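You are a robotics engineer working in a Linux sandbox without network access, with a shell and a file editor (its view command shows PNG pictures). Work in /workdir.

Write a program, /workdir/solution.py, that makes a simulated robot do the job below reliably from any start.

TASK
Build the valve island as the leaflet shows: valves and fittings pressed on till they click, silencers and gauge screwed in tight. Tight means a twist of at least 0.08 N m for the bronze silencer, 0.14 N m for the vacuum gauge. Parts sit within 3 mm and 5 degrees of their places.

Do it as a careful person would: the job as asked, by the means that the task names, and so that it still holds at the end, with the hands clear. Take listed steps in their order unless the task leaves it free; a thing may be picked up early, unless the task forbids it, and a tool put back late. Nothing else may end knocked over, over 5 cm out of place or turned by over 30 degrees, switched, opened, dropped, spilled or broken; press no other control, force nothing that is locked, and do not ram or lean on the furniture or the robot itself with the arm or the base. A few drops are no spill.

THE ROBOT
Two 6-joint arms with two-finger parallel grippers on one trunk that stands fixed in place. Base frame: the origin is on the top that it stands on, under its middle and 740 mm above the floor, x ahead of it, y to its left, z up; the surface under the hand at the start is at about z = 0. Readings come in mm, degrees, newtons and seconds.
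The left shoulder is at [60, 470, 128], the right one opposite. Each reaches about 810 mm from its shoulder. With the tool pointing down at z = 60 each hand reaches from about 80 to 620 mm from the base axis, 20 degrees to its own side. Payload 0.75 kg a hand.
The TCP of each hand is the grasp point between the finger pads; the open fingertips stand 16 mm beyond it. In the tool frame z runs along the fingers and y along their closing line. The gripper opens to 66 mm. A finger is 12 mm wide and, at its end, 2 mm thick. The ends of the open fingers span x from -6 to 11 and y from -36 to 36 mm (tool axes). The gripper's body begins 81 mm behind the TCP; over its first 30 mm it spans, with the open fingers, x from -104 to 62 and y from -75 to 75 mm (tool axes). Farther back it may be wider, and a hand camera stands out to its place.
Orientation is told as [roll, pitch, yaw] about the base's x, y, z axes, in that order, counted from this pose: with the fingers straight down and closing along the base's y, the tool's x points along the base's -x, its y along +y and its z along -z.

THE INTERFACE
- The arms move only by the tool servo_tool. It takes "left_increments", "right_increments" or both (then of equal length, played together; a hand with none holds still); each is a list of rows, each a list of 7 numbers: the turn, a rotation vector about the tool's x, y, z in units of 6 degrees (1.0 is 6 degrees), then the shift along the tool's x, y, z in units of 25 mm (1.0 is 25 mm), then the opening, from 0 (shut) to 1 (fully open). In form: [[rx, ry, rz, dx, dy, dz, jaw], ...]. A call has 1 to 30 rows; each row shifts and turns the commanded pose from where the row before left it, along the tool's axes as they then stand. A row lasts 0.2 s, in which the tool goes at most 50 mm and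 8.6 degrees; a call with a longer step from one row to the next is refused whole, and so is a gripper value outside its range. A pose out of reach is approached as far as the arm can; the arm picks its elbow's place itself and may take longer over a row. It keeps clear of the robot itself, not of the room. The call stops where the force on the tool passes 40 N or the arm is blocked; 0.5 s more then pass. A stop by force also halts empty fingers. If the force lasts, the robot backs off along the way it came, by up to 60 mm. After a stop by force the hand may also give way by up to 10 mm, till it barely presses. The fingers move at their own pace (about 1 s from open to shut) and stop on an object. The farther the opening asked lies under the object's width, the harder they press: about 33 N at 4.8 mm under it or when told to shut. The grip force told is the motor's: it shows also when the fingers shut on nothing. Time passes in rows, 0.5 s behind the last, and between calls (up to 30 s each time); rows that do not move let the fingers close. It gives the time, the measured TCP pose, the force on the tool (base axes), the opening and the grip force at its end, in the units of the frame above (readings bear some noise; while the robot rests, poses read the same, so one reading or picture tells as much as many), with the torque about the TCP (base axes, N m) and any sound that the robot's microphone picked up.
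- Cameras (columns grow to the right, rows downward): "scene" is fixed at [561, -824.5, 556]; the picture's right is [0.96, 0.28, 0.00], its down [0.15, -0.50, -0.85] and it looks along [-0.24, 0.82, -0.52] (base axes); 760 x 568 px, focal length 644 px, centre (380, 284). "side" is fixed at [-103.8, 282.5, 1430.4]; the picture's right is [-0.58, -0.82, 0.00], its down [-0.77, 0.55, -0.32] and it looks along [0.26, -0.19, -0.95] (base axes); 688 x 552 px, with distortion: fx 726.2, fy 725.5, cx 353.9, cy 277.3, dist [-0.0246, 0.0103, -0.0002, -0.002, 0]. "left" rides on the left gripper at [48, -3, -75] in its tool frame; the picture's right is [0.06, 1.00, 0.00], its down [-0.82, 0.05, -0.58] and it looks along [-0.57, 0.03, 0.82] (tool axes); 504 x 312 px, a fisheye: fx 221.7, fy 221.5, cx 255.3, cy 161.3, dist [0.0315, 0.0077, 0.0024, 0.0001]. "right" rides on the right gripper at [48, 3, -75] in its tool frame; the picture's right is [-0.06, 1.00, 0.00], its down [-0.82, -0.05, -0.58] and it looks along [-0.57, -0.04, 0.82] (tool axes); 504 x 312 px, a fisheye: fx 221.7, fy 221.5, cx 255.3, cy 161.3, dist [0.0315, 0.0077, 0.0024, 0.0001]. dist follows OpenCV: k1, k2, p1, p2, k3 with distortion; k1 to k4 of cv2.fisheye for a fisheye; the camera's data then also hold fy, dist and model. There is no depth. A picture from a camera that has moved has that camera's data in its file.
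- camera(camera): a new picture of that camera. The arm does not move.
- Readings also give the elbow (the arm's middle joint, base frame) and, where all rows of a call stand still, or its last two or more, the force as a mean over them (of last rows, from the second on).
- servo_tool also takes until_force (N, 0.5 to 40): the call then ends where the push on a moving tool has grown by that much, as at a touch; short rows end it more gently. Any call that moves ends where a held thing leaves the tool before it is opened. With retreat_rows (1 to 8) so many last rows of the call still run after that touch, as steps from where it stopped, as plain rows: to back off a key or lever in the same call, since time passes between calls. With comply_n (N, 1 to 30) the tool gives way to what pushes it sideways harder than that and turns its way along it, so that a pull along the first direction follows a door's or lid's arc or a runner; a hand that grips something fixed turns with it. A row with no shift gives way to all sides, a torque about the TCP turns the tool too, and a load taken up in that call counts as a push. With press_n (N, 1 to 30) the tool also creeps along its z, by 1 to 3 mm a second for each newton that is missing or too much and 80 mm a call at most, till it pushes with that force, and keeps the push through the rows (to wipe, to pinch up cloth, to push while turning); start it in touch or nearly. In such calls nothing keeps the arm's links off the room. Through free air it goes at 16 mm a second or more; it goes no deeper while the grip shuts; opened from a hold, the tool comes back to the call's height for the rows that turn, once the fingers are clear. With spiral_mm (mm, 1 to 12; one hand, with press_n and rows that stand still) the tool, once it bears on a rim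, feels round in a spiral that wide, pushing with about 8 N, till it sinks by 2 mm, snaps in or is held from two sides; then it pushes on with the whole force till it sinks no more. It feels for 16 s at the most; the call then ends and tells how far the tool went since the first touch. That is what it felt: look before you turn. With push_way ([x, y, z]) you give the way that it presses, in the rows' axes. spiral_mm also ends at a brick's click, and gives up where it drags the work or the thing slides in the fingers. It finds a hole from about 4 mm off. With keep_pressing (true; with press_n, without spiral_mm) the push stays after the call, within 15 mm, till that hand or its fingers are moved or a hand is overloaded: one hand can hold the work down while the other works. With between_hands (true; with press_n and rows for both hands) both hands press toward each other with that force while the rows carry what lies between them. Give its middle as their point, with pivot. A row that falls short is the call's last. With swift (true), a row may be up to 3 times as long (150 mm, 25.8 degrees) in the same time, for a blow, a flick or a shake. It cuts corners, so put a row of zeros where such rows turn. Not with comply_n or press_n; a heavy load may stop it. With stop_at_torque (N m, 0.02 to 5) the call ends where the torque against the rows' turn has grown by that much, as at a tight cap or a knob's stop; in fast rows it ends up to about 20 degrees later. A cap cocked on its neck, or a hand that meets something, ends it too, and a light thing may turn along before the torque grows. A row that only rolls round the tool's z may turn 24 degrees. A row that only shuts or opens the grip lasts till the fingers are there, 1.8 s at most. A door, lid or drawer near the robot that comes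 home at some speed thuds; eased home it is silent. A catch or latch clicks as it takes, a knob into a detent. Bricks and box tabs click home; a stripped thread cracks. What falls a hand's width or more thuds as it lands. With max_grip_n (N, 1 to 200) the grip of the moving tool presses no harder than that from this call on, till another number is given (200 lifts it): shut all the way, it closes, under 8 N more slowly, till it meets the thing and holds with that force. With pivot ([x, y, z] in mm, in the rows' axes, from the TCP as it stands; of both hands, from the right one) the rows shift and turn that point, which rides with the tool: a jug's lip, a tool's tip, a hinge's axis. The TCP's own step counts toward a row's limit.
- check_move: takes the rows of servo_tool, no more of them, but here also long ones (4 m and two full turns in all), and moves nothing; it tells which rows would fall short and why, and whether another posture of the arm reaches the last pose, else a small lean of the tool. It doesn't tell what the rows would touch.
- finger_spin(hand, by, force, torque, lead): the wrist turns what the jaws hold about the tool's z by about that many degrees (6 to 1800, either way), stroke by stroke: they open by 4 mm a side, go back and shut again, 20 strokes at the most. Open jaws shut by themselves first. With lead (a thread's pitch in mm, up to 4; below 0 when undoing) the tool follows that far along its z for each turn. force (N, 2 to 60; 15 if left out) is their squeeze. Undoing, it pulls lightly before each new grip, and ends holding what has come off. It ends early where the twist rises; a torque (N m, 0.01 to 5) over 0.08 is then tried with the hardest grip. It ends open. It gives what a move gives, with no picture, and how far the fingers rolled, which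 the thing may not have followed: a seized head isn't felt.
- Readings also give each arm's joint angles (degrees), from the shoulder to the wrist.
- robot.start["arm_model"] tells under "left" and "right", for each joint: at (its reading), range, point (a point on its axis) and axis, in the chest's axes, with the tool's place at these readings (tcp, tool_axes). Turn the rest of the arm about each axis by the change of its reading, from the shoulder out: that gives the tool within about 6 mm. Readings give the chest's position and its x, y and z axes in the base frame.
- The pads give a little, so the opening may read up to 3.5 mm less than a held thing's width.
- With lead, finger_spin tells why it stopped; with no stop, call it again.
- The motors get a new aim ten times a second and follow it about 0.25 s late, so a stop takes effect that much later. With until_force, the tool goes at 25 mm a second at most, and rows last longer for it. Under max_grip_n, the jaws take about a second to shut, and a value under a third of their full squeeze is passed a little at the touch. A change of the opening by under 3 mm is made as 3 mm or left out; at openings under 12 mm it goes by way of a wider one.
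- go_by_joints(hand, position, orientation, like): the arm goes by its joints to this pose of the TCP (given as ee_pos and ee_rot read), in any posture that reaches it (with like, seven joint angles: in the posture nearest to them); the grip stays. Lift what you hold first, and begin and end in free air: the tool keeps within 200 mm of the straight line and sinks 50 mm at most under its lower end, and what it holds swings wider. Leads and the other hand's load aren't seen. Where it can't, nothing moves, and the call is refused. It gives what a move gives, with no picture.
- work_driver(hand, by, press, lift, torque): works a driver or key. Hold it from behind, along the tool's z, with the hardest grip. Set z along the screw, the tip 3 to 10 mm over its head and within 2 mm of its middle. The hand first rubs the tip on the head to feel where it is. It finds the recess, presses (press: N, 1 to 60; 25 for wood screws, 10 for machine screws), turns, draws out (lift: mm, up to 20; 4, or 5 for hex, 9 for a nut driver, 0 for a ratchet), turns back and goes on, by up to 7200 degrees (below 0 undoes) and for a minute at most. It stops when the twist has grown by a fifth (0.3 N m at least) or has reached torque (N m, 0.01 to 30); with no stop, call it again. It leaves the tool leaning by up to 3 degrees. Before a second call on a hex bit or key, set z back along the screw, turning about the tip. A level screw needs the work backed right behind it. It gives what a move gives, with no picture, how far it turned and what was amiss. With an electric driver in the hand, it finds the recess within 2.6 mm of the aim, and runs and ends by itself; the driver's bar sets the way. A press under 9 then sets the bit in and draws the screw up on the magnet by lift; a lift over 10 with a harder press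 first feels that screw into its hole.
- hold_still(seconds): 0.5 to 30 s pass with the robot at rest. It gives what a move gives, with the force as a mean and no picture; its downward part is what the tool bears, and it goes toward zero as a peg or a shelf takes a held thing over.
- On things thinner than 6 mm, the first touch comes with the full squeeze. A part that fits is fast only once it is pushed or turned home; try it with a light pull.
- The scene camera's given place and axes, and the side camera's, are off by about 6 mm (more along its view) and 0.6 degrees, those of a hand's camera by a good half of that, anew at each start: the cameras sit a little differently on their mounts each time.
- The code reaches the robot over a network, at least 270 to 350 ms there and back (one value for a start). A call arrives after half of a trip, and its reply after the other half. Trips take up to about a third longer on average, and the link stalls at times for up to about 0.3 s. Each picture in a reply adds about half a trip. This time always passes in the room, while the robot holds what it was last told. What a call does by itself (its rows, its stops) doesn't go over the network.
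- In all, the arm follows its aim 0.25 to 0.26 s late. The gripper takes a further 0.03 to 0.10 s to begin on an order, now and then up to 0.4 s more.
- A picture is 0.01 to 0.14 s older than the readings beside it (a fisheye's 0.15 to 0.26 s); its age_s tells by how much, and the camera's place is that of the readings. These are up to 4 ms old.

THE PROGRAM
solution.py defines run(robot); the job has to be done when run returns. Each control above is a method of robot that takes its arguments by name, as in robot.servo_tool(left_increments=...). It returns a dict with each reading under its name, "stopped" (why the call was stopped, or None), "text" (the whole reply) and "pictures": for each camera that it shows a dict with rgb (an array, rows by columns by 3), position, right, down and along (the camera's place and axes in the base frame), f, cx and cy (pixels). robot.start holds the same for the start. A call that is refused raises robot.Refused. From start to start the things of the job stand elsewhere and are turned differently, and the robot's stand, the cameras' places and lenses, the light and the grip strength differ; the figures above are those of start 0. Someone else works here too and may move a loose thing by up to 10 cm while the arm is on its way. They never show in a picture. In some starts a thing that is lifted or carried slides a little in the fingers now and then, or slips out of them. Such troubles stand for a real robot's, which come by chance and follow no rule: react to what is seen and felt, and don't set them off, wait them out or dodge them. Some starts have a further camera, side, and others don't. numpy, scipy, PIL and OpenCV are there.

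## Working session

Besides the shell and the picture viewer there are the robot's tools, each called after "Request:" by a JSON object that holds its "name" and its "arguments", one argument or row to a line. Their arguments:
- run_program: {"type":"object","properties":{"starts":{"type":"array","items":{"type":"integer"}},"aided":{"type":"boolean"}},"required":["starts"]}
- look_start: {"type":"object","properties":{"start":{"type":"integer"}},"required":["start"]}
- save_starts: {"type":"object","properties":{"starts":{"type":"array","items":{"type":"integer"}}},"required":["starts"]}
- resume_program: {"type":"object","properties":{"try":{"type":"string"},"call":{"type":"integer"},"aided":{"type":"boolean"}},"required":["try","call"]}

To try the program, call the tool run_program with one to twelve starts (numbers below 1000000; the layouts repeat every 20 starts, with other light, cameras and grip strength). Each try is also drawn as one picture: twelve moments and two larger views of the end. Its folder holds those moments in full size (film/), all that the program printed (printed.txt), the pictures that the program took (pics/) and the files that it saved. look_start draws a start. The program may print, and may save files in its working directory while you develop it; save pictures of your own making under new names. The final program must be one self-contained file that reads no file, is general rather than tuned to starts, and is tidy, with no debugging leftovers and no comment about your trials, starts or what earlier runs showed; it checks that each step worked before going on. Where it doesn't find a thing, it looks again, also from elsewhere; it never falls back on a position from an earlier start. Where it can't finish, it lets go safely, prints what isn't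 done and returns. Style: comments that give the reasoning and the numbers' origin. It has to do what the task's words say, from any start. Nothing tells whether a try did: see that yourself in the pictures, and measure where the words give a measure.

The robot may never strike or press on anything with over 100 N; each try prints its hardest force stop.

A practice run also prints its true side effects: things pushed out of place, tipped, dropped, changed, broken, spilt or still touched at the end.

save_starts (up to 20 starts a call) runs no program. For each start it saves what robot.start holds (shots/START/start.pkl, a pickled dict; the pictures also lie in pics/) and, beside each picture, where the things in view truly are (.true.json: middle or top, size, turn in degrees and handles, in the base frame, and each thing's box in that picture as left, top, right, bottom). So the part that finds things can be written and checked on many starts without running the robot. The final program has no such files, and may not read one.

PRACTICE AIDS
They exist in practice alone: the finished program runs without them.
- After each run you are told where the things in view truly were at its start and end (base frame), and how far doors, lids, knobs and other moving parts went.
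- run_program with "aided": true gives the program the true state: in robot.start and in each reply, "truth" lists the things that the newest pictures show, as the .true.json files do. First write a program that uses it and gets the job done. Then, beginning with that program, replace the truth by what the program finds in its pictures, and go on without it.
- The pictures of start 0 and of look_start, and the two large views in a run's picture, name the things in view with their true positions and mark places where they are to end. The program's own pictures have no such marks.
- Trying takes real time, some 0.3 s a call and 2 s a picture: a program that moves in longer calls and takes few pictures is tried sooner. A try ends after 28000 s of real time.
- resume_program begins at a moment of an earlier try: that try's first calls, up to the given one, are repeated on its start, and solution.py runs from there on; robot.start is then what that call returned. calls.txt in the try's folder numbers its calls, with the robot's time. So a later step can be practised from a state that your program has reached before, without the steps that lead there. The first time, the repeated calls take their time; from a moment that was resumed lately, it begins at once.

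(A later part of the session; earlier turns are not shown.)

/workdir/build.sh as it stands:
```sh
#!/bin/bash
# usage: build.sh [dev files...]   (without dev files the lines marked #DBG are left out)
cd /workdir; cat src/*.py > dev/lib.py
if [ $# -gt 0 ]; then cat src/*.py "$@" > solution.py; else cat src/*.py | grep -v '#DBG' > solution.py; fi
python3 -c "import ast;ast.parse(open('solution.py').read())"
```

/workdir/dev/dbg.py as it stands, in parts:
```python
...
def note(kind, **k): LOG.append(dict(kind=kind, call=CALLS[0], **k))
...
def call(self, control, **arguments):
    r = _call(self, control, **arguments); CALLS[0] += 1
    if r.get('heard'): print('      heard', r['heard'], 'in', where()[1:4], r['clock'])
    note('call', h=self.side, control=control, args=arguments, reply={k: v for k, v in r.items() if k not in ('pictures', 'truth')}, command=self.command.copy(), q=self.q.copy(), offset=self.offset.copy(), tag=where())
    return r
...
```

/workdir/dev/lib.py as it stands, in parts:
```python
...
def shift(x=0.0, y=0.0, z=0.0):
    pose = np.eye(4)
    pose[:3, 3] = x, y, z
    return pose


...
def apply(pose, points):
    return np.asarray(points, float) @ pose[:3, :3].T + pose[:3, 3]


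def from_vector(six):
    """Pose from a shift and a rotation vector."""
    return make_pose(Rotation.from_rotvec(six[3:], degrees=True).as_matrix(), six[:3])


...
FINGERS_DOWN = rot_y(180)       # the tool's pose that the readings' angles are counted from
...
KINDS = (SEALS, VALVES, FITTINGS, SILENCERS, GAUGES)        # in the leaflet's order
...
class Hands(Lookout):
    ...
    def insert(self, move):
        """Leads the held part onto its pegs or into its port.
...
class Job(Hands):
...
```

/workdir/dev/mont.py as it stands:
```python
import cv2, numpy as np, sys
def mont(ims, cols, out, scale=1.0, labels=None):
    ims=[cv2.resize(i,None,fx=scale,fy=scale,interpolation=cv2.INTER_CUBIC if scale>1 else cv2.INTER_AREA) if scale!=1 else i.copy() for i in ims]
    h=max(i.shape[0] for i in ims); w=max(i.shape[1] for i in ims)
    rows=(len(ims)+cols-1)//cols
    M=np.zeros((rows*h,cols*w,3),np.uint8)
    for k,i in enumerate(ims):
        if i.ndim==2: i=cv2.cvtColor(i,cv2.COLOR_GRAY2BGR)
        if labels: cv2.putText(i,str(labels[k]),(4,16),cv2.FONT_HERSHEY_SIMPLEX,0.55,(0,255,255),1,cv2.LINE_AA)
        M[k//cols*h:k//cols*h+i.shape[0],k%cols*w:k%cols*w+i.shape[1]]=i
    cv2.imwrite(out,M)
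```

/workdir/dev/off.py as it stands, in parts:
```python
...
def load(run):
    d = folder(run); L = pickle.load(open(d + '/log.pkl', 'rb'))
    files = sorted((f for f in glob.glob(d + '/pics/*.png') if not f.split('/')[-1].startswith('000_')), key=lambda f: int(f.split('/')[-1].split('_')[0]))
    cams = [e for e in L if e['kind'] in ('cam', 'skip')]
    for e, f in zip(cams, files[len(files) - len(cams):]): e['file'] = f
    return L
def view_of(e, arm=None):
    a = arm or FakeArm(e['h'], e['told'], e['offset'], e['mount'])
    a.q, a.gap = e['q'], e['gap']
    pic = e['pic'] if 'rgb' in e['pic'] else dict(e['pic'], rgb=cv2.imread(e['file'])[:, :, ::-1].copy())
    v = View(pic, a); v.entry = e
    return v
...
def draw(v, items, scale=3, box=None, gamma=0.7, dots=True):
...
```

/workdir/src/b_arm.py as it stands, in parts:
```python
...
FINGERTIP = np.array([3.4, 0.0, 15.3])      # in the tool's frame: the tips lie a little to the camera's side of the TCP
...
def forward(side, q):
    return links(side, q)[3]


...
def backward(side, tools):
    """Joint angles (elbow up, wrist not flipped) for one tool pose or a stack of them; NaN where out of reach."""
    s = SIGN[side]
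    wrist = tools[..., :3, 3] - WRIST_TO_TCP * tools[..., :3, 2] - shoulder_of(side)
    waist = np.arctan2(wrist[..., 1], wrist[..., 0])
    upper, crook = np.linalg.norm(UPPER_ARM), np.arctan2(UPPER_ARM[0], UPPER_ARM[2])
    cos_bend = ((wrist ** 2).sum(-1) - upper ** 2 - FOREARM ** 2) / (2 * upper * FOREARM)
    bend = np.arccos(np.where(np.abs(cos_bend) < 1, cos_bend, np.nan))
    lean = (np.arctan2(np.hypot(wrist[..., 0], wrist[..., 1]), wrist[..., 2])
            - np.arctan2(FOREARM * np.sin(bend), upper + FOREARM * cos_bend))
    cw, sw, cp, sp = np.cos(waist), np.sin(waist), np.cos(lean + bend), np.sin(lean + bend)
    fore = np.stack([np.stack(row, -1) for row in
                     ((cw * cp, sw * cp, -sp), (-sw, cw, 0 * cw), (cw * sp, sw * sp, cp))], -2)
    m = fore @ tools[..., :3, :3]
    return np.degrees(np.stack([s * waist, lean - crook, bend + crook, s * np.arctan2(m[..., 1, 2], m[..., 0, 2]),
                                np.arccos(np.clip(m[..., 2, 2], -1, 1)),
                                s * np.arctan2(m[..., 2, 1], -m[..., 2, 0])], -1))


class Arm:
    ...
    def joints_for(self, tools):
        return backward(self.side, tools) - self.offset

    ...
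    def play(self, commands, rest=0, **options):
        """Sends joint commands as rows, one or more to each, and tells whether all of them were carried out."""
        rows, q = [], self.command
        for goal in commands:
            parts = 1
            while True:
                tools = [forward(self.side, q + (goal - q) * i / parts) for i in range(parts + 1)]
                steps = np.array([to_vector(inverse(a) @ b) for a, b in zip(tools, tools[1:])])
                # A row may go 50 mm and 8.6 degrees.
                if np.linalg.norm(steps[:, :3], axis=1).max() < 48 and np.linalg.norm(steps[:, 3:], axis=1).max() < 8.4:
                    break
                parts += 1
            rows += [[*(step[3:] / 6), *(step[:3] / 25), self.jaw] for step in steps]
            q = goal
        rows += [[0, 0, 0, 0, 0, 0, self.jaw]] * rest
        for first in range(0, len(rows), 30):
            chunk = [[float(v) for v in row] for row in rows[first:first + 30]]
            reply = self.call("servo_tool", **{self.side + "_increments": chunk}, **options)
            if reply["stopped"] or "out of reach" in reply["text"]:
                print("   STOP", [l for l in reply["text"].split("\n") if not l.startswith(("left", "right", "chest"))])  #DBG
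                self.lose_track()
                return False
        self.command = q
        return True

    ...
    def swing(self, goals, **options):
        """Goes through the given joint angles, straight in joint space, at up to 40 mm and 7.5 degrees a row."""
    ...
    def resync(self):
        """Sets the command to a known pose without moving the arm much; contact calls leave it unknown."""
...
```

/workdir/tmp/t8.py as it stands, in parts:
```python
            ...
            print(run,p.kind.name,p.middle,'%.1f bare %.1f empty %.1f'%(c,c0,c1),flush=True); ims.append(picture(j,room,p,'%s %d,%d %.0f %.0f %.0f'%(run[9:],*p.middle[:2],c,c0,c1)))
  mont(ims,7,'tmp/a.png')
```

```bash
cd /workdir && cat >> dev/off.py <<'E'
def calls_of(run, late=True):
    """Calls with 'cmd' = the command after the call (run 017 logged the one before)."""
    C = [e for e in load(run) if e['kind'] == 'call']
    for h in ('left', 'right'):
        D = [e for e in C if e['h'] == h]
        for e, n in zip(D, D[1:] + [D[-1]]): e['cmd'] = n['command'] if late else e['command']
    return C
E
cat > tmp/t9.py <<'E'
import sys; sys.path.insert(0,'dev')
from off import *
C=calls_of('017_start0')
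def show(t0,t1):
    p=None
    for e in C:
        r=e['reply']
        if t0<r['clock']<t1 and e['h']=='right':
            if p is not None:
                F=forward(e['h'],e['cmd']); M=forward(e['h'],e['q'])
                print('%.1f'%r['clock'], 'dc',(e['cmd']-p['cmd'])[:5], 'dq',(e['q']-p['q'])[:5], 'q-c',(e['q']-e['cmd'])[:5], 'tipz %.1f'%apply(forward(e['h'],e['q']+e['offset']),FINGERTIP)[2], 'm-c', (M-F)[:3,3].round(1), e['tag'][2][:3])
            p=e
show(3139,3154); print(); show(1700,1722)
E
python3 tmp/t9.py | sed 's/  */ /g'
```

```text
3141.2 dc [ 0.79 14.62 -19.31 -3.38 20.77] dq [ 0.7 12.69 -20.11 -3.29 21.59] q-c [ 0.29 1.02 -0.72 0.51 0.32] tipz 55.9 m-c [ 0.4 4.1 -5.6] swi
3143.8 dc [-0.86 0.04 1.9 -0.01 -1.6 ] dq [-0.46 0.27 0.99 -0.32 -1.2 ] q-c [ 0.69 1.26 -1.63 0.2 0.73] tipz 49.0 m-c [ 3.4 7.4 -2.5] fun
3145.3 dc [-0.5 -0.84 2.06 -0.29 -1.29] dq [-0.49 0.01 2.11 -0.19 -1.45] q-c [ 0.7 2.1 -1.57 0.31 0.57] tipz 38.2 m-c [ 2.6 7.5 -10. ] fun
3146.5 dc [-0.07 -0.2 -0.57 0.27 0.66] dq [-0.11 0.03 0.01 -0.02 0.03] q-c [ 0.67 2.33 -0.99 0.02 -0.07] tipz 37.9 m-c [ 1.6 6.7 -14.4] fun
3147.6 dc [ 0.05 0.01 -0.49 0.15 0.45] dq [ 0.01 -0.03 -0.01 0.13 0.41] q-c [ 0.62 2.28 -0.51 0. -0.11] tipz 37.9 m-c [ -0.6 5.5 -16.6] fun
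3148.6 dc [ 0.05 0.39 -0.76 0.11 0.35] dq [-0.02 0.01 -0.64 0.04 0.33] q-c [ 0.54 1.89 -0.39 -0.07 -0.13] tipz 41.1 m-c [ -0.5 4.7 -13.9] fun
3151.5 dc [-0.66 1.91 2.49 -1.31 -4.23] dq [-0.55 1.15 1.34 -0.99 -3.61] q-c [ 0.65 1.13 -1.54 0.25 0.49] tipz 26.6 m-c [ 4. 7.4 -2. ] pic
3153.6 dc [ 0.65 -0.18 -1.96 0.25 0.44] dq [ 0.42 0.1 -0.77 0.01 -0.08] q-c [ 0.42 1.41 -0.35 0.01 -0.03] tipz 30.0 m-c [ -0.6 3.7 -10.4] rec

1702.8 dc [ 0.03 0.59 0.54 -0.35 -0.66] dq [-0.08 -0. -0.81 0.22 0.11] q-c [-0.04 1.45 -1.82 0.42 0.65] tipz 62.9 m-c [ 0.8 2.5 -5.6] fun
1704.0 dc [-0.04 -0.86 2.05 -0.35 -0.75] dq [ 0.01 0.05 1.78 -0.43 -0.8 ] q-c [ 0.02 2.35 -2.09 0.34 0.6 ] tipz 53.2 m-c [ 0.5 3.1 -13. ] fun
1705.3 dc [ 0.04 -0.25 -0.32 0.18 0.37] dq [ 0. -0.01 0.14 -0.01 -0.01] q-c [-0.02 2.59 -1.63 0.15 0.22] tipz 52.6 m-c [ 0.8 2.3 -17.6] fun
1706.3 dc [ 0.1 0.05 -0.55 0.16 0.38] dq [ 0.02 -0.02 0.02 0.02 0.03] q-c [-0.11 2.52 -1.06 0.01 -0.13] tipz 52.6 m-c [ 1.3 1.1 -19.8] fun
1707.4 dc [ 0.13 0.27 -0.61 0.11 0.3 ] dq [ 0.26 -0.02 -0.06 0.03 0.36] q-c [ 0.02 2.23 -0.52 -0.07 -0.07] tipz 53.2 m-c [ -0.1 -0. -19.7] fun
1708.6 dc [-0.08 0.58 -0.33 -0.08 -0.21] dq [ 0.04 0.04 -0.4 -0.02 0.01] q-c [ 0.14 1.69 -0.59 -0.01 0.16] tipz 55.1 m-c [ -1.1 0.5 -13.9] ins
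1709.9 dc [-0.1 0.29 0.24 -0.17 -0.4 ] dq [-0. 0.03 -0.1 0.01 -0. ] q-c [ 0.24 1.43 -0.93 0.16 0.55] tipz 55.3 m-c [-2.1 1.1 -9.7] ins
1711.2 dc [-0.1 0.22 0.37 -0.18 -0.43] dq [-0.1 0.1 -0.01 -0.1 -0.51] q-c [ 0.24 1.31 -1.31 0.25 0.48] tipz 54.5 m-c [-1.8 2.9 -6.6] ins
1712.4 dc [-0.05 -0.15 0.88 -0.23 -0.48] dq [-0.06 0.03 0.12 -0.12 -0.27] q-c [ 0.24 1.48 -2.07 0.36 0.69] tipz 53.8 m-c [-1.2 4.7 -4.3] ins
1713.5 dc [ 0.24 -0.1 -2.5 0.36 0.64] dq [ 0.04 0.08 -1.15 0.02 -0.03] q-c [ 0.04 1.65 -0.73 0.02 0.02] tipz 59.6 m-c [ -0.2 1.1 -13. ] ins
1715.1 dc [ 0. -2.34 -2.98 1. 1.72] dq [ 0.02 -0. -3.98 1.09 2.3 ] q-c [ 0.06 3.99 -1.73 0.11 0.59] tipz 80.0 m-c [ 0.1 1.8 -31.7] gli
1716.6 dc [-0.18 0.27 2.13 -0.42 -0.17] dq [-0.13 -0.03 1.63 -0.18 -0.34] q-c [ 0.12 3.69 -2.23 0.36 0.43] tipz 71.3 m-c [ -0.5 4. -26.1] swi
1719.2 dc [ 0.29 3.02 -0.59 0.45 -0.02] dq [0.34 0.54 0.06 0.66 0.01] q-c [ 0.17 1.2 -1.58 0.57 0.46] tipz 63.5 m-c [-1.6 3.5 -4.8] fun
1720.5 dc [-0.16 -0.86 2.2 -0.38 -0.96] dq [-0.16 0.08 1.93 -0.48 -0.83] q-c [ 0.17 2.13 -1.86 0.47 0.58] tipz 52.8 m-c [ -1.4 3.2 -12.5] fun
1721.7 dc [-0.06 -0.17 -0.5 0.19 0.37] dq [-0.01 -0.01 0.09 -0.11 -0.02] q-c [ 0.23 2.3 -1.26 0.17 0.19] tipz 52.7 m-c [ -1.9 2.6 -16.9] fun
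```

```bash
cd /workdir && cat > tmp/t9.py <<'E'
import sys; sys.path.insert(0,'dev')
from off import *
W,H=1500,110
rows=[]
for run in ('017_start0','017_start4'):
  C=calls_of(run)
  for h in ('left','right'):
    D=[e for e in C if e['h']==h]
    im=np.full((3*H,W//2*2,3),255,np.uint8)
    for j,(k,lo,hi) in enumerate(((0,-1.5,1.5),(1,-2,5),(2,-3,3))):
        y=lambda v:int(j*H+H-(np.clip(v,lo,hi)-lo)/(hi-lo)*H)
        cv2.line(im,(0,y(0)),(W,y(0)),(180,180,180)); cv2.line(im,(0,j*H),(W,j*H),(0,0,0))
        for i,e in enumerate(D[1:-1],1):
            d=(e['q']-D[i-1]['q'])[k]
            cv2.circle(im,(int(i*1.4),y((e['q']-e['cmd'])[k])),1,(0,0,255) if d>0.15 else (255,0,0) if d<-0.15 else (0,160,0),-1)
            if e['reply']['stopped'] or 'out of reach' in e['reply']['text'] or e['control']!='servo_tool': cv2.line(im,(int(i*1.4),0),(int(i*1.4),3*H),(0,200,255))
    cv2.putText(im,run+h,(5,15),0,0.5,(0,0,0)); rows.append(im)
cv2.imwrite('tmp/a.png',np.vstack(rows))
E
python3 tmp/t9.py
```

```text
(no output)
```

View /workdir/tmp/a.png

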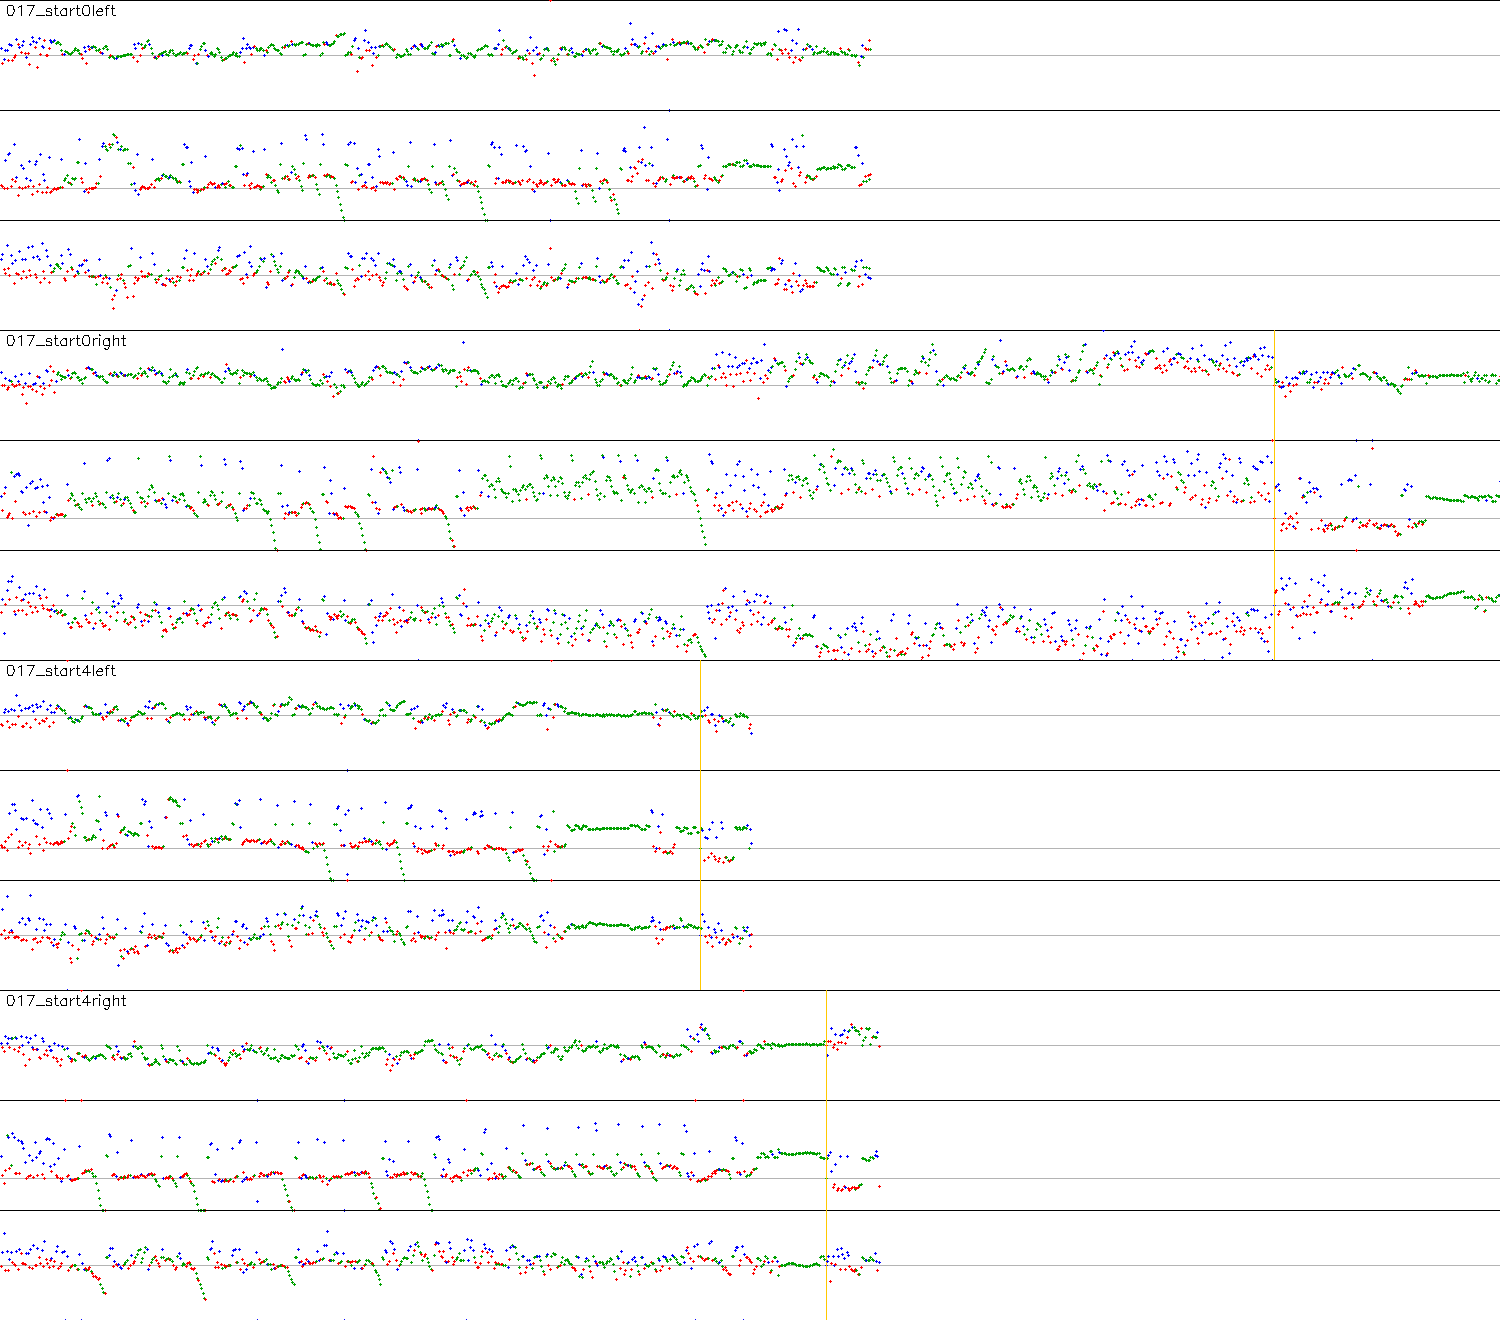

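```bash
cd /workdir && cat > tmp/t9.py <<'E'
import sys; sys.path.insert(0,'dev')
from off import *
for run,h in (('017_start0','right'),('017_start0','left'),('017_start4','right'),('017_start9','right')):
  C=calls_of(run)
  D=[e for e in C if e['h']==h]
  for name in ('exact','r4','r3','r2','f32','f16','half'):
    T=None; R=[]
    for e in D:
        if e['control']!='servo_tool': T=forward(h,e['cmd']); continue
        if e['reply']['stopped'] or 'out of reach' in e['reply']['text']: break
        for row in e['args'][h+'_increments']:
            row=np.array(row)
            if name[0]=='r': row=row.round(int(name[1]))
            if name=='f32': row=np.float32(row).astype(float)
            if name=='f16': row=np.float16(row).astype(float)
            if name=='half': T=T@from_vector(np.r_[0,0,0,row[:3]*3])@shift(*row[3:6]*25)@from_vector(np.r_[0,0,0,row[:3]*3])
            else: T=T@from_vector(np.r_[row[3:6]*25,row[:3]*6])
        R.append(e['q']-backward(h,T))
    R=np.array(R); print(run,h,name,len(R),np.nanmedian(R[-200:],0),np.nanstd(R,0))
E
python3 tmp/t9.py
```

```text
017_start0 right exact 909 [ 0.53  1.99 -1.33  0.06  0.42 -0.13] [0.26 1.14 0.89 0.55 0.43 0.64]
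017_start0 right r4 909 [ 0.54  1.99 -1.33  0.06  0.44 -0.1 ] [0.27 1.15 0.89 0.55 0.43 0.66]
017_start0 right r3 909 [ 0.48  2.3  -1.84  0.19  0.43 -0.53] [0.27 1.19 1.01 0.61 0.5  0.73]
017_start0 right r2 909 [ 0.67 -0.62  3.14 -2.07 -1.31  2.18] [0.39 1.55 1.77 1.48 1.13 1.43]
017_start0 right f32 909 [ 0.53  1.99 -1.33  0.06  0.42 -0.13] [0.26 1.14 0.89 0.55 0.43 0.64]
017_start0 right f16 909 [ 0.51  2.03 -1.36  0.08  0.42 -0.14] [0.27 1.14 0.9  0.55 0.44 0.66]
017_start0 right half 909 [ 45.88  60.27 -60.86   9.87 -13.91 -38.54] [37.66 16.35 18.58 13.52 14.94 56.12]
017_start0 left exact 623 [ 0.18  1.23 -0.17 -0.29  0.3  -0.01] [0.17 0.94 0.57 0.41 0.34 0.38]
017_start0 left r4 623 [ 0.19  1.26 -0.19 -0.31  0.31  0.  ] [0.17 0.94 0.58 0.41 0.34 0.38]
017_start0 left r3 623 [ 0.13  0.9   0.15 -0.14  0.    0.1 ] [0.16 0.92 0.58 0.4  0.37 0.36]
017_start0 left r2 623 [ 0.41  1.33 -1.44 -2.    1.84  0.9 ] [0.43 1.21 1.27 1.04 0.81 1.22]
017_start0 left f32 623 [ 0.18  1.23 -0.17 -0.29  0.3  -0.01] [0.17 0.94 0.57 0.41 0.34 0.38]
017_start0 left f16 623 [ 0.14  1.25 -0.15 -0.28  0.26 -0.03] [0.17 0.94 0.58 0.4  0.34 0.37]
017_start0 left half 623 [-56.18  41.61 -42.36  -0.88   4.77 -15.86] [ 38.37  17.56  18.71  14.7   12.24 110.43]
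017_start4 right exact 589 [-0.06  0.77  0.12 -0.13 -0.01  0.19] [0.2  1.   0.47 0.52 0.34 0.4 ]
017_start4 right r4 589 [-0.06  0.77  0.12 -0.12 -0.02  0.18] [0.2  1.01 0.47 0.52 0.34 0.4 ]
017_start4 right r3 589 [-0.04  0.67  0.46 -0.23 -0.06  0.37] [0.19 1.   0.51 0.55 0.39 0.49]
017_start4 right r2 589 [-1.04  2.5  -4.29  5.18  3.53 -5.6 ] [1.   2.11 2.4  3.35 2.1  4.8 ]
017_start4 right f32 589 [-0.06  0.77  0.12 -0.13 -0.01  0.19] [0.2  1.   0.47 0.52 0.34 0.4 ]
017_start4 right f16 589 [-0.09  0.76  0.14 -0.1  -0.02  0.18] [0.2  1.   0.48 0.52 0.34 0.39]
017_start4 right half 589 [-27.92  40.4  -49.05  -3.72 -21.03 -18.03] [29.29 18.15 16.65  9.34 14.06 25.29]
017_start9 right exact 556 [-0.22  0.1   0.7   0.51 -0.17 -0.76] [0.25 1.07 0.84 0.65 0.52 0.63]
017_start9 right r4 556 [-0.22  0.1   0.72  0.52 -0.17 -0.77] [0.25 1.07 0.84 0.66 0.52 0.63]
017_start9 right r3 556 [-0.25  0.18  0.31  0.37  0.18 -0.58] [0.24 1.07 0.8  0.57 0.44 0.58]
017_start9 right r2 556 [ 0.61 -1.12  2.85  0.02 -1.9   2.44] [0.63 1.73 2.08 1.23 1.21 1.9 ]
017_start9 right f32 556 [-0.22  0.1   0.7   0.51 -0.17 -0.76] [0.25 1.07 0.84 0.65 0.52 0.63]
017_start9 right f16 556 [-0.18  0.08  0.71  0.53 -0.15 -0.73] [0.24 1.07 0.83 0.65 0.51 0.62]
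017_start9 right half 556 [-12.94  41.41 -38.8   -0.24  -2.79  -3.48] [34.37 14.36 17.49 19.52 17.35 42.73]
```

```bash
cd /workdir && cat > dev/e10.py <<'E'

def build(self):
    arm = self.arms[1]
    def gbj(c, tag):
        tool = forward(arm.side, c)
        angles = Rotation.from_matrix((tool @ FINGERS_DOWN)[:3, :3]).as_euler("xyz", degrees=True)
        arm.call("go_by_joints", hand=arm.side, position=tool[:3, 3].tolist(), orientation=angles.tolist(), like=np.insert(c, 2, 0).tolist())
        arm.command = c.copy()
        note('x', tag=tag, c=c.copy(), q=arm.q.copy(), t=arm.reply['clock'], f=arm.force, text=arm.reply['text'])
    for a in self.arms: a.resync()
    left = self.arms[0]; left.swing([left.joints_for(shift(280, 440, 230) @ FINGERS_DOWN)])
    for q0 in ([64., 32, 56, -51.5, 71.6, 20], [19.4, 5, 91.3, -23.8, 54, -40], [44, 10, 81, 1, 68, 10]):
        q0 = np.array(q0, float)
        arm.swing([q0 - [0, 6, 0, 0, 0, 0]])
        c = q0 - 3.; gbj(c, 'pre'); c = q0.copy(); gbj(c, 'up3')
        for _ in range(2): gbj(c, 'same')
        for _ in range(4): c = c + 0.1; gbj(c, 'up.1')
        for _ in range(9): c = c - [0.1, 0.4, 0.2, 0.15, 0.15, 0.15]; gbj(c, 'down')
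        gbj(c, 'same')
        arm.play([], 1); note('x', tag='zero', c=c.copy(), q=arm.q.copy(), t=arm.reply['clock'], f=arm.force)
        for _ in range(9): c = c + [0.1, 0.4, 0.2, 0.15, 0.15, 0.15]; gbj(c, 'up')
        for _ in range(4):
            c = c + 0.1; arm.play([c]); note('x', tag='servo', c=c.copy(), q=arm.q.copy(), t=arm.reply['clock'], f=arm.force)
        gbj(c, 'same')
Job.build = build
Job.finish = lambda self: None
E
./build.sh dev/dbg.py dev/e10.py
```

```text
(no output)
```

Request:
{"name": "run_program", "arguments": {
  "starts": [0,4,9],
  "aided": true
}}

```text
start 0: the program ran to its end; ended at 120 s after 105 calls; force stops 0; side effects: none; picture: runs/018_start0/film.png
truly, at the start (base frame, mm): manifold block middle [401.0, 42.0, 25.0], turned -88.0 degrees; valve seal middle [430.0, 433.0, 18.0], turned -90.0 degrees; valve seal middle [430.0, 377.0, 18.0], turned -90.0 degrees; valve seal middle [430.0, 321.0, 18.0], turned -90.0 degrees; valve seal middle [430.0, 265.0, 18.0], turned -90.0 degrees; solenoid valve middle [386.0, -184.0, 19.0], turned 108.0 degrees; push-in fitting middle [524.0, 449.0, 8.0], turned -91.0 degrees; solenoid valve middle [509.0, -233.0, 18.0], turned 0.0 degrees; push-in fitting middle [483.0, 252.0, 16.0], turned 174.0 degrees; solenoid valve middle [255.0, -334.0, 19.0], turned 99.0 degrees; push-in fitting middle [486.0, 345.0, 16.0], turned -112.0 degrees; solenoid valve middle [216.0, -250.0, 15.0], turned 180.0 degrees; push-in fitting middle [258.0, 304.0, 16.0], turned -142.0 degrees; bronze silencer middle [240.0, -172.0, 18.0], turned 76.0 degrees; bronze silencer middle [304.0, -169.0, 18.0], turned 170.0 degrees; vacuum gauge middle [532.0, -374.0, 21.0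], turned 90.0 degrees
truly, at the end (base frame, mm): manifold block middle [401.0, 42.0, 25.0], turned -88.0 degrees; valve seal middle [430.0, 433.0, 18.0], turned -90.0 degrees; valve seal middle [430.0, 377.0, 18.0], turned -90.0 degrees; valve seal middle [430.0, 321.0, 18.0], turned -90.0 degrees; valve seal middle [430.0, 265.0, 18.0], turned -90.0 degrees; solenoid valve middle [386.0, -184.0, 19.0], turned 108.0 degrees; push-in fitting middle [524.0, 449.0, 8.0], turned -91.0 degrees; solenoid valve middle [509.0, -233.0, 18.0], turned 0.0 degrees; push-in fitting middle [483.0, 252.0, 16.0], turned 174.0 degrees; solenoid valve middle [255.0, -334.0, 19.0], turned 99.0 degrees; push-in fitting middle [486.0, 345.0, 16.0], turned -112.0 degrees; solenoid valve middle [216.0, -250.0, 15.0], turned 180.0 degrees; push-in fitting middle [258.0, 304.0, 16.0], turned -142.0 degrees; bronze silencer middle [240.0, -172.0, 18.0], turned 76.0 degrees; bronze silencer middle [304.0, -169.0, 18.0], turned 170.0 degrees; vacuum gauge middle [532.0, -374.0, 21.0], turned 90.0 degrees

start 4: the program ran to its end; ended at 123 s after 105 calls; force stops 0; side effects: none; picture: runs/018_start4/film.png
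truly, at the start (base frame, mm): manifold block middle [403.0, -11.0, 25.0], turned -90.0 degrees; valve seal middle [427.0, 383.0, 18.0], turned -95.0 degrees; valve seal middle [421.0, 327.0, 18.0], turned -95.0 degrees; valve seal middle [416.0, 272.0, 18.0], turned -95.0 degrees; valve seal middle [411.0, 216.0, 18.0], turned -95.0 degrees; solenoid valve middle [486.0, -416.0, 17.0], turned 0.0 degrees; push-in fitting middle [478.0, 374.0, 16.0], turned 120.0 degrees; solenoid valve middle [249.0, -248.0, 19.0], turned 5.0 degrees; push-in fitting middle [228.0, 131.0, 8.0], turned -69.0 degrees; solenoid valve middle [396.0, -411.0, 19.0], turned -90.0 degrees; push-in fitting middle [226.0, 203.0, 16.0], turned -48.0 degrees; solenoid valve middle [379.0, -242.0, 19.0], turned 61.0 degrees; push-in fitting middle [473.0, 228.0, 16.0], turned 156.0 degrees; bronze silencer middle [231.0, -357.0, 18.0], turned 111.0 degrees; bronze silencer middle [235.0, -304.0, 18.0], turned -108.0 degrees; vacuum gauge middle [314.0, -372.0, 29.0], turned -56.0 degrees
truly, at the end (base frame, mm): manifold block middle [403.0, -11.0, 25.0], turned -90.0 degrees; valve seal middle [427.0, 383.0, 18.0], turned -95.0 degrees; valve seal middle [421.0, 327.0, 18.0], turned -95.0 degrees; valve seal middle [416.0, 272.0, 18.0], turned -95.0 degrees; valve seal middle [411.0, 216.0, 18.0], turned -95.0 degrees; solenoid valve middle [486.0, -416.0, 17.0], turned 0.0 degrees; push-in fitting middle [478.0, 374.0, 16.0], turned 120.0 degrees; solenoid valve middle [249.0, -248.0, 19.0], turned 5.0 degrees; push-in fitting middle [228.0, 131.0, 8.0], turned -69.0 degrees; solenoid valve middle [396.0, -411.0, 19.0], turned -90.0 degrees; push-in fitting middle [226.0, 203.0,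 16.0], turned -48.0 degrees; solenoid valve middle [379.0, -242.0, 19.0], turned 61.0 degrees; push-in fitting middle [473.0, 228.0, 16.0], turned 156.0 degrees; bronze silencer middle [231.0, -357.0, 18.0], turned 111.0 degrees; bronze silencer middle [235.0, -304.0, 18.0], turned -108.0 degrees; vacuum gauge middle [314.0, -372.0, 29.0], turned -56.0 degrees

start 9: the program ran to its end; ended at 117 s after 105 calls; force stops 0; side effects: none; picture: runs/018_start9/film.png
truly, at the start (base frame, mm): manifold block middle [368.0, 100.0, 25.0], turned -89.0 degrees; valve seal middle [430.0, 483.0, 18.0], turned -90.0 degrees; valve seal middle [430.0, 427.0, 18.0], turned -90.0 degrees; valve seal middle [430.0, 371.0, 18.0], turned -90.0 degrees; valve seal middle [430.0, 315.0, 18.0], turned -90.0 degrees; solenoid valve middle [412.0, -115.0, 19.0], turned -3.0 degrees; push-in fitting middle [403.0, 541.0, 8.0], turned -145.0 degrees; solenoid valve middle [414.0, -194.0, 35.0], turned -90.0 degrees; push-in fitting middle [232.0, 322.0, 10.0], turned -174.0 degrees; solenoid valve middle [203.0, -240.0, 16.0], turned 180.0 degrees; push-in fitting middle [276.0, 410.0, 16.0], turned 144.0 degrees; solenoid valve middle [427.0, -336.0, 19.0], turned -64.0 degrees; push-in fitting middle [484.0, 156.0, 8.0], turned 59.0 degrees; bronze silencer middle [492.0, -206.0, 16.0], turned 127.0 degrees; bronze silencer middle [504.0, -339.0, 10.0], turned -49.0 degrees; vacuum gauge middle [283.0, -137.0, 29.0], turned -131.0 degrees
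truly, at the end (base frame, mm): manifold block middle [368.0, 100.0, 25.0], turned -89.0 degrees; valve seal middle [430.0, 483.0, 18.0], turned -90.0 degrees; valve seal middle [430.0, 427.0, 18.0], turned -90.0 degrees; valve seal middle [430.0, 371.0, 18.0], turned -90.0 degrees; valve seal middle [430.0, 315.0, 18.0], turned -90.0 degrees; solenoid valve middle [412.0, -115.0, 19.0], turned -3.0 degrees; push-in fitting middle [403.0, 541.0, 8.0], turned -145.0 degrees; solenoid valve middle [414.0, -194.0, 35.0], turned -90.0 degrees; push-in fitting middle [232.0, 322.0, 10.0], turned -174.0 degrees; solenoid valve middle [203.0, -240.0, 16.0], turned 180.0 degrees; push-in fitting middle [276.0, 410.0, 16.0], turned 144.0 degrees; solenoid valve middle [427.0, -336.0, 19.0], turned -64.0 degrees; push-in fitting middle [484.0, 156.0, 8.0], turned 59.0 degrees; bronze silencer middle [492.0, -206.0, 16.0], turned 127.0 degrees; bronze silencer middle [504.0, -339.0, 10.0], turned -49.0 degrees; vacuum gauge middle [283.0, -137.0, 29.0], turned -131.0 degrees
```

```bash
cd /workdir; cat > tmp/t9.py <<'E'
import sys; sys.path.insert(0,'dev')
from off import *
X=[e for e in load('018_start0') if e['kind']=='x']
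for p,e in list(zip(X,X[1:]))[:32]:
    print('%-5s %.1f'%(e['tag'],e['t']-p['t']), 'dq',(e['q']-p['q']), 'q-c',(e['q']-e['c']))
print([l for l in X[3]['text'].split('\n') if not l.startswith(('left','right','chest'))])
E
python3 tmp/t9.py | sed 's/  */ /g'
```

```text
up3 1.2 dq [2.72 2.94 2.01 2.43 2.15 2.52] q-c [-0.18 0.19 -0.19 0.3 -0.3 -0.4 ]
same 1.0 dq [0.02 0.07 0.08 0.14 0.09 0.06] q-c [-0.16 0.26 -0.11 0.44 -0.21 -0.34]
same 1.1 dq [ 0.02 0.02 0.11 -0.03 -0. 0.07] q-c [-0.14 0.28 -0.01 0.41 -0.21 -0.27]
up.1 1.0 dq [ 0.11 0.02 0.38 0.02 -0.03 0.4 ] q-c [-0.13 0.2 0.27 0.33 -0.34 0.02]
up.1 1.1 dq [ 0.01 0.17 0.01 0.25 0.13 -0.14] q-c [-0.22 0.27 0.18 0.48 -0.31 -0.22]
up.1 1.0 dq [ 0.19 -0. 0.13 0.03 0.04 0.15] q-c [-0.13 0.17 0.22 0.41 -0.37 -0.17]
up.1 1.0 dq [ 0.05 0.01 0.37 -0.01 -0.01 0.29] q-c [-0.18 0.08 0.49 0.3 -0.48 0.02]
down 1.1 dq [ 0.03 0.05 0.04 0.01 0.27 -0.29] q-c [-0.05 0.53 0.73 0.46 -0.06 -0.11]
down 1.1 dq [-0. 0.02 -0.05 -0.01 0. -0.01] q-c [0.05 0.95 0.88 0.6 0.09 0.03]
down 1.0 dq [-0.04 0.04 -0.59 -0.27 0. -0.3 ] q-c [ 0.11 1.38 0.49 0.48 0.25 -0.12]
down 1.1 dq [-0.07 0.02 -0.09 -0.02 -0.03 -0.12] q-c [ 0.14 1.8 0.6 0.61 0.37 -0.1 ]
down 1.0 dq [-0.13 -0.07 -0.39 -0.26 -0.02 -0.09] q-c [ 0.12 2.14 0.41 0.49 0.5 -0.04]
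down 1.1 dq [-0.02 -0.02 -0.14 -0.35 -0.59 -0.11] q-c [0.2 2.52 0.47 0.3 0.06 0. ]
down 1.1 dq [-0.25 -0.01 -0.06 0.1 -0.07 -0.3 ] q-c [ 0.06 2.91 0.62 0.55 0.14 -0.15]
down 1.0 dq [-0.03 -0.45 -0.02 -0.2 -0.09 -0.07] q-c [ 0.13 2.86 0.79 0.5 0.2 -0.07]
down 1.1 dq [-0.03 -0.25 -0.21 -0.39 -0.05 -0.1 ] q-c [ 0.2 3.01 0.78 0.26 0.31 -0.02]
same 1.0 dq [-0.01 -0.16 -0.09 0. -0. -0.02] q-c [ 0.19 2.84 0.69 0.26 0.3 -0.04]
zero 1.1 dq [ 0.01 -0.04 -0. 0. 0.01 0.02] q-c [ 0.2 2.8 0.68 0.27 0.31 -0.02]
up 1.0 dq [-0.03 -0.01 -0.09 -0.01 -0.09 0.08] q-c [ 0.07 2.4 0.39 0.1 0.07 -0.08]
up 1.1 dq [-0.01 -0.08 0.08 0.3 -0.04 0.09] q-c [-0.04 1.92 0.27 0.26 -0.12 -0.14]
up 1.0 dq [ 0.08 -0.05 0.21 0.01 0.55 0.12] q-c [-0.06 1.48 0.28 0.12 0.28 -0.17]
up 1.1 dq [ 0.07 0.03 -0.03 -0.03 -0.03 0.39] q-c [-0.09 1.1 0.05 -0.06 0.1 0.08]
up 1.0 dq [0.11 0. 0.04 0.05 0.01 0.01] q-c [-0.08 0.71 -0.1 -0.16 -0.04 -0.06]
up 1.1 dq [ 0.07 -0. 0.48 0.46 0.03 0.19] q-c [-0.11 0.31 0.17 0.15 -0.16 -0.03]
up 1.0 dq [ 0.06 0.28 0.09 0.09 -0. 0.03] q-c [-0.15 0.18 0.06 0.09 -0.32 -0.15]
up 1.1 dq [0.13 0.69 0.42 0.51 0.63 0.18] q-c [-0.12 0.48 0.28 0.45 0.17 -0.12]
up 1.0 dq [ 0.21 0.33 -0. 0.01 0.14 0.17] q-c [-0.02 0.41 0.07 0.31 0.16 -0.1 ]
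servo 1.3 dq [ 0.04 0.22 0. -0.01 -0.02 0.11] q-c [-0.07 0.52 -0.03 0.2 0.04 -0.09]
servo 1.1 dq [0.06 0.03 0.02 0.08 0.03 0.1 ] q-c [-0.11 0.45 -0.11 0.18 -0.03 -0.09]
servo 1.1 dq [ 0.06 0.29 0.02 0.23 0.29 -0.19] q-c [-0.15 0.64 -0.19 0.31 0.16 -0.38]
servo 1.0 dq [ 0.08 0.03 -0.02 0.02 0.03 0.14] q-c [-0.18 0.57 -0.31 0.23 0.09 -0.34]
same 1.1 dq [ 0.01 0.02 0.17 -0.02 -0.02 0.05] q-c [-0.16 0.58 -0.14 0.21 0.06 -0.29]
['clock: 12.5']
```

```bash
cd /workdir; sed -n '/MOVE solenoid valve 2/,$p' runs/017_start9/printed.txt | grep -v 'call\|near \|funnel\|block\|hover' | cut -c1-100 | sed 's/  */ /g; s/set()//; s/solenoid //' | awk '/insert/{n++; if(n%4) next} {print}' | head -64
```

```text
MOVE valve 2 right seat cost 13.9 56.0 65.0 leans [26. 60.] t 1114.1
 down [-2.66 -0.1 1.49] [-0.6 0.3 1.4]
 shut 55.8 56.0 [-1.81 -0.77 -1.25]
 in hand 1.3 [-1.48 -0.1 -1.31 1.09 -0.31 0.9 ] 55.8
 in hand 1.16 [ 0.35 0.38 -0.37 -0.95 1.44 -0.5 ] 55.8
 insert [ 1.21 1.53 10.38] [-2.1 -3.5 9.1] 
 in hand 1.1 [ 0.01 0.11 -0.07 -0.06 0.28 0.15] 55.8
 insert [0.57 2.28 9.91] [-3.9 -8.2 6.9] 
 in hand 1.1 [ 0.06 0.08 -0.05 0.09 2.19 0.02] 55.8
 insert [-0.25 2.56 8.71] [-1. 0.6 3.5] 
 in hand 1.09 [-0.02 0.09 0.11 -0.04 0.28 0.01] 55.8
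 insert [ 0.89 3.11 11.34] [ 1.7 1.9 10.1] 
 in hand 1.06 [ 0.01 0.02 -0.02 -0.07 0.03 -0.05] 55.8
 insert [ 1.83 1.62 11.1 ] [1.8 0.6 8.2] 
 in hand 1.08 [-0.03 -0.01 -0.05 -0.13 -0.22 -0.1 ] 55.8
 insert [0.94 1.45 9.52] [-1.6 -3.5 8.5] 
 in hand 1.07 [ 0.05 0.04 0.02 -0.14 0.39 -0.09] 55.8
 insert [ 0.1 2.53 10.6 ] [-3.8 -6.9 6.7] 
 in hand 1.08 [ 0.21 -0.07 0. 0.68 2.78 0.28] 55.8
Trouble: a valve has turned too far in the fingers.
 in hand 1.19 [-1.17 0.22 -0.07 -0.13 -5.38 -0.4 ] 55.8
 set 2.8010577279879776 [-1.1 -1.5 3.6]
 examine valve 1.03 [255.41 -0.7 10.46] 1.5
MOVE valve 2 right seat cost 13.9 56.0 65.0 leans [29. 60.] t 1317.5
 down [-0.2 0.18 5.53] [0.7 1.5 1.2]
Trouble: the fingers met something beside a valve.
 examine valve 1.16 [255.65 -0.84 11.41] 0.4
MOVE valve 2 right seat cost 14.2 56.0 66.0 leans [30. 60.] t 1461.5
 down [2.46 2.67 4.29] [-0.7 0.7 0.6]
Trouble: the fingers met something beside a valve.
 examine valve 1.09 [255.72 -0.52 12.19] 0.7
MOVE valve 2 right seat cost 16.1 25.0 37.0 leans [30. 60.] t 1531.8
 down [0.94 1.92 0.62] [1.1 0.9 1.2]
 shut 25.4 25.0 [ 1. 1.51 -0.22]
 in hand 1.08 [-1.24 0.14 0.33 0.33 -0.4 -0.12] 25.4
 in hand 0.82 [-0. -0.11 0.52 0.57 -0.48 -0.04] 25.4
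 insert [-0.31 1.25 8.73] [-2. -4.2 5.2] 
 in hand 0.85 [-0.24 -0.07 0.43 0.12 -0.26 -0.23] 25.4
 insert [-0.41 2.22 8.97] [-0.4 -2. 5.4] 
 in hand 0.9 [-0.34 -0.01 0.44 0.4 -0.3 -0. ] 25.4
 insert [-0.34 1.79 7.72] [0.3 1.6 4.2] 
 push 27 [ 4.2 1.1 28.7] 
 inspect valve 0.41 [ 5.32 -29.89 24.72 -29.05 104.17 113.74]
Trouble: a valve is not on its seat.
 gone valve [375.39 72.8 66.48] 0.36
 examine valve 1.13 [ 427.06 -330.7 18. ] 0.7
MOVE valve 2 right bench cost 19.3 53.5 65.5 leans [ 9. 10.] t 1960.0
 down [-0.88 1.08 0.37] [ 0.8 -0.9 1.8]
 shut 53.4 53.5 [-1.42 0.71 -1.6 ]
 in hand 1.1 [ 0.24 0.38 -0.96 0.12 0.15 0.84] 53.4
 in hand 1.25 [ 0.03 -0.03 -0.18 -0.46 -0. -0.37] 53.4
 set 1.4167878486247787 [1.5 0.6 4.2]
 examine valve 1.12 [230.95 -23.12 11.42] 0.6
MOVE valve 2 right seat cost 12.1 56.0 66.0 leans [40. 50.] t 2262.3
 down [1.05 1.52 1.52] [ 0.4 -1.3 0.3]
 shut 55.4 56.0 [ 3.18 1.28 -0.18]
 in hand 0.91 [-0.25 -0.09 -0.21 0.36 -0.64 -0.15] 55.4
 in hand 1.01 [ 0.06 -0.02 -0.02 -0.5 -0.84 0.01] 55.4
 STOP ['clock: 2303.8', 'stops so far: 1, the hardest at 40 N', 'stopped in row 2 (right hand): th
Trouble: the arm was stopped.
 track wide 0.26 0.73 39.7
 in hand 0.73 [ 1.03 -2.04 13.87 4.99 -29.55 0.62] 55.8
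 set 2.904877637780338 [0. 0.6 0.6]
 examine valve 1.14 [232.96 -37.48 11.9 ] 1.8
```

```bash
cd /workdir && cat > tmp/t9.py <<'E'
import sys; sys.path.insert(0,'dev')
from off import *
L=load('017_start9'); K={k.name:k for k in KINDS}
cams=[e for e in L if e['kind']=='cam']
sel=[e for e in cams if 1531<e['clock']<1800 and e['tag'][1] in('carry','inspect')][-4:]+[e for e in cams if 2262<e['clock']<2310][-3:-1]
ims=[]
for e in sel:
    v=view_of(e); print(e['clock'],e['tag'][:2])
    items=[(K[n].shape,p) for n,p,s in e['parts'] if s is not None and 'sol' in n]
    ims.append(draw(v,items,scale=1.3,dots=False))
cv2.imwrite('tmp/a.png',np.vstack([np.hstack(ims[i:i+2]) for i in range(0,6,2)]))
E
python3 tmp/t9.py
```

```text
1595.6 ['look_in_hand', 'carry']
1617.8 ['look_in_hand', 'carry']
1656.9 ['look_at', 'inspect']
1661.7 ['look_at', 'inspect']
2271.4 ['pick', 'bring']
2285.8 ['look_in_hand', 'pick']
```

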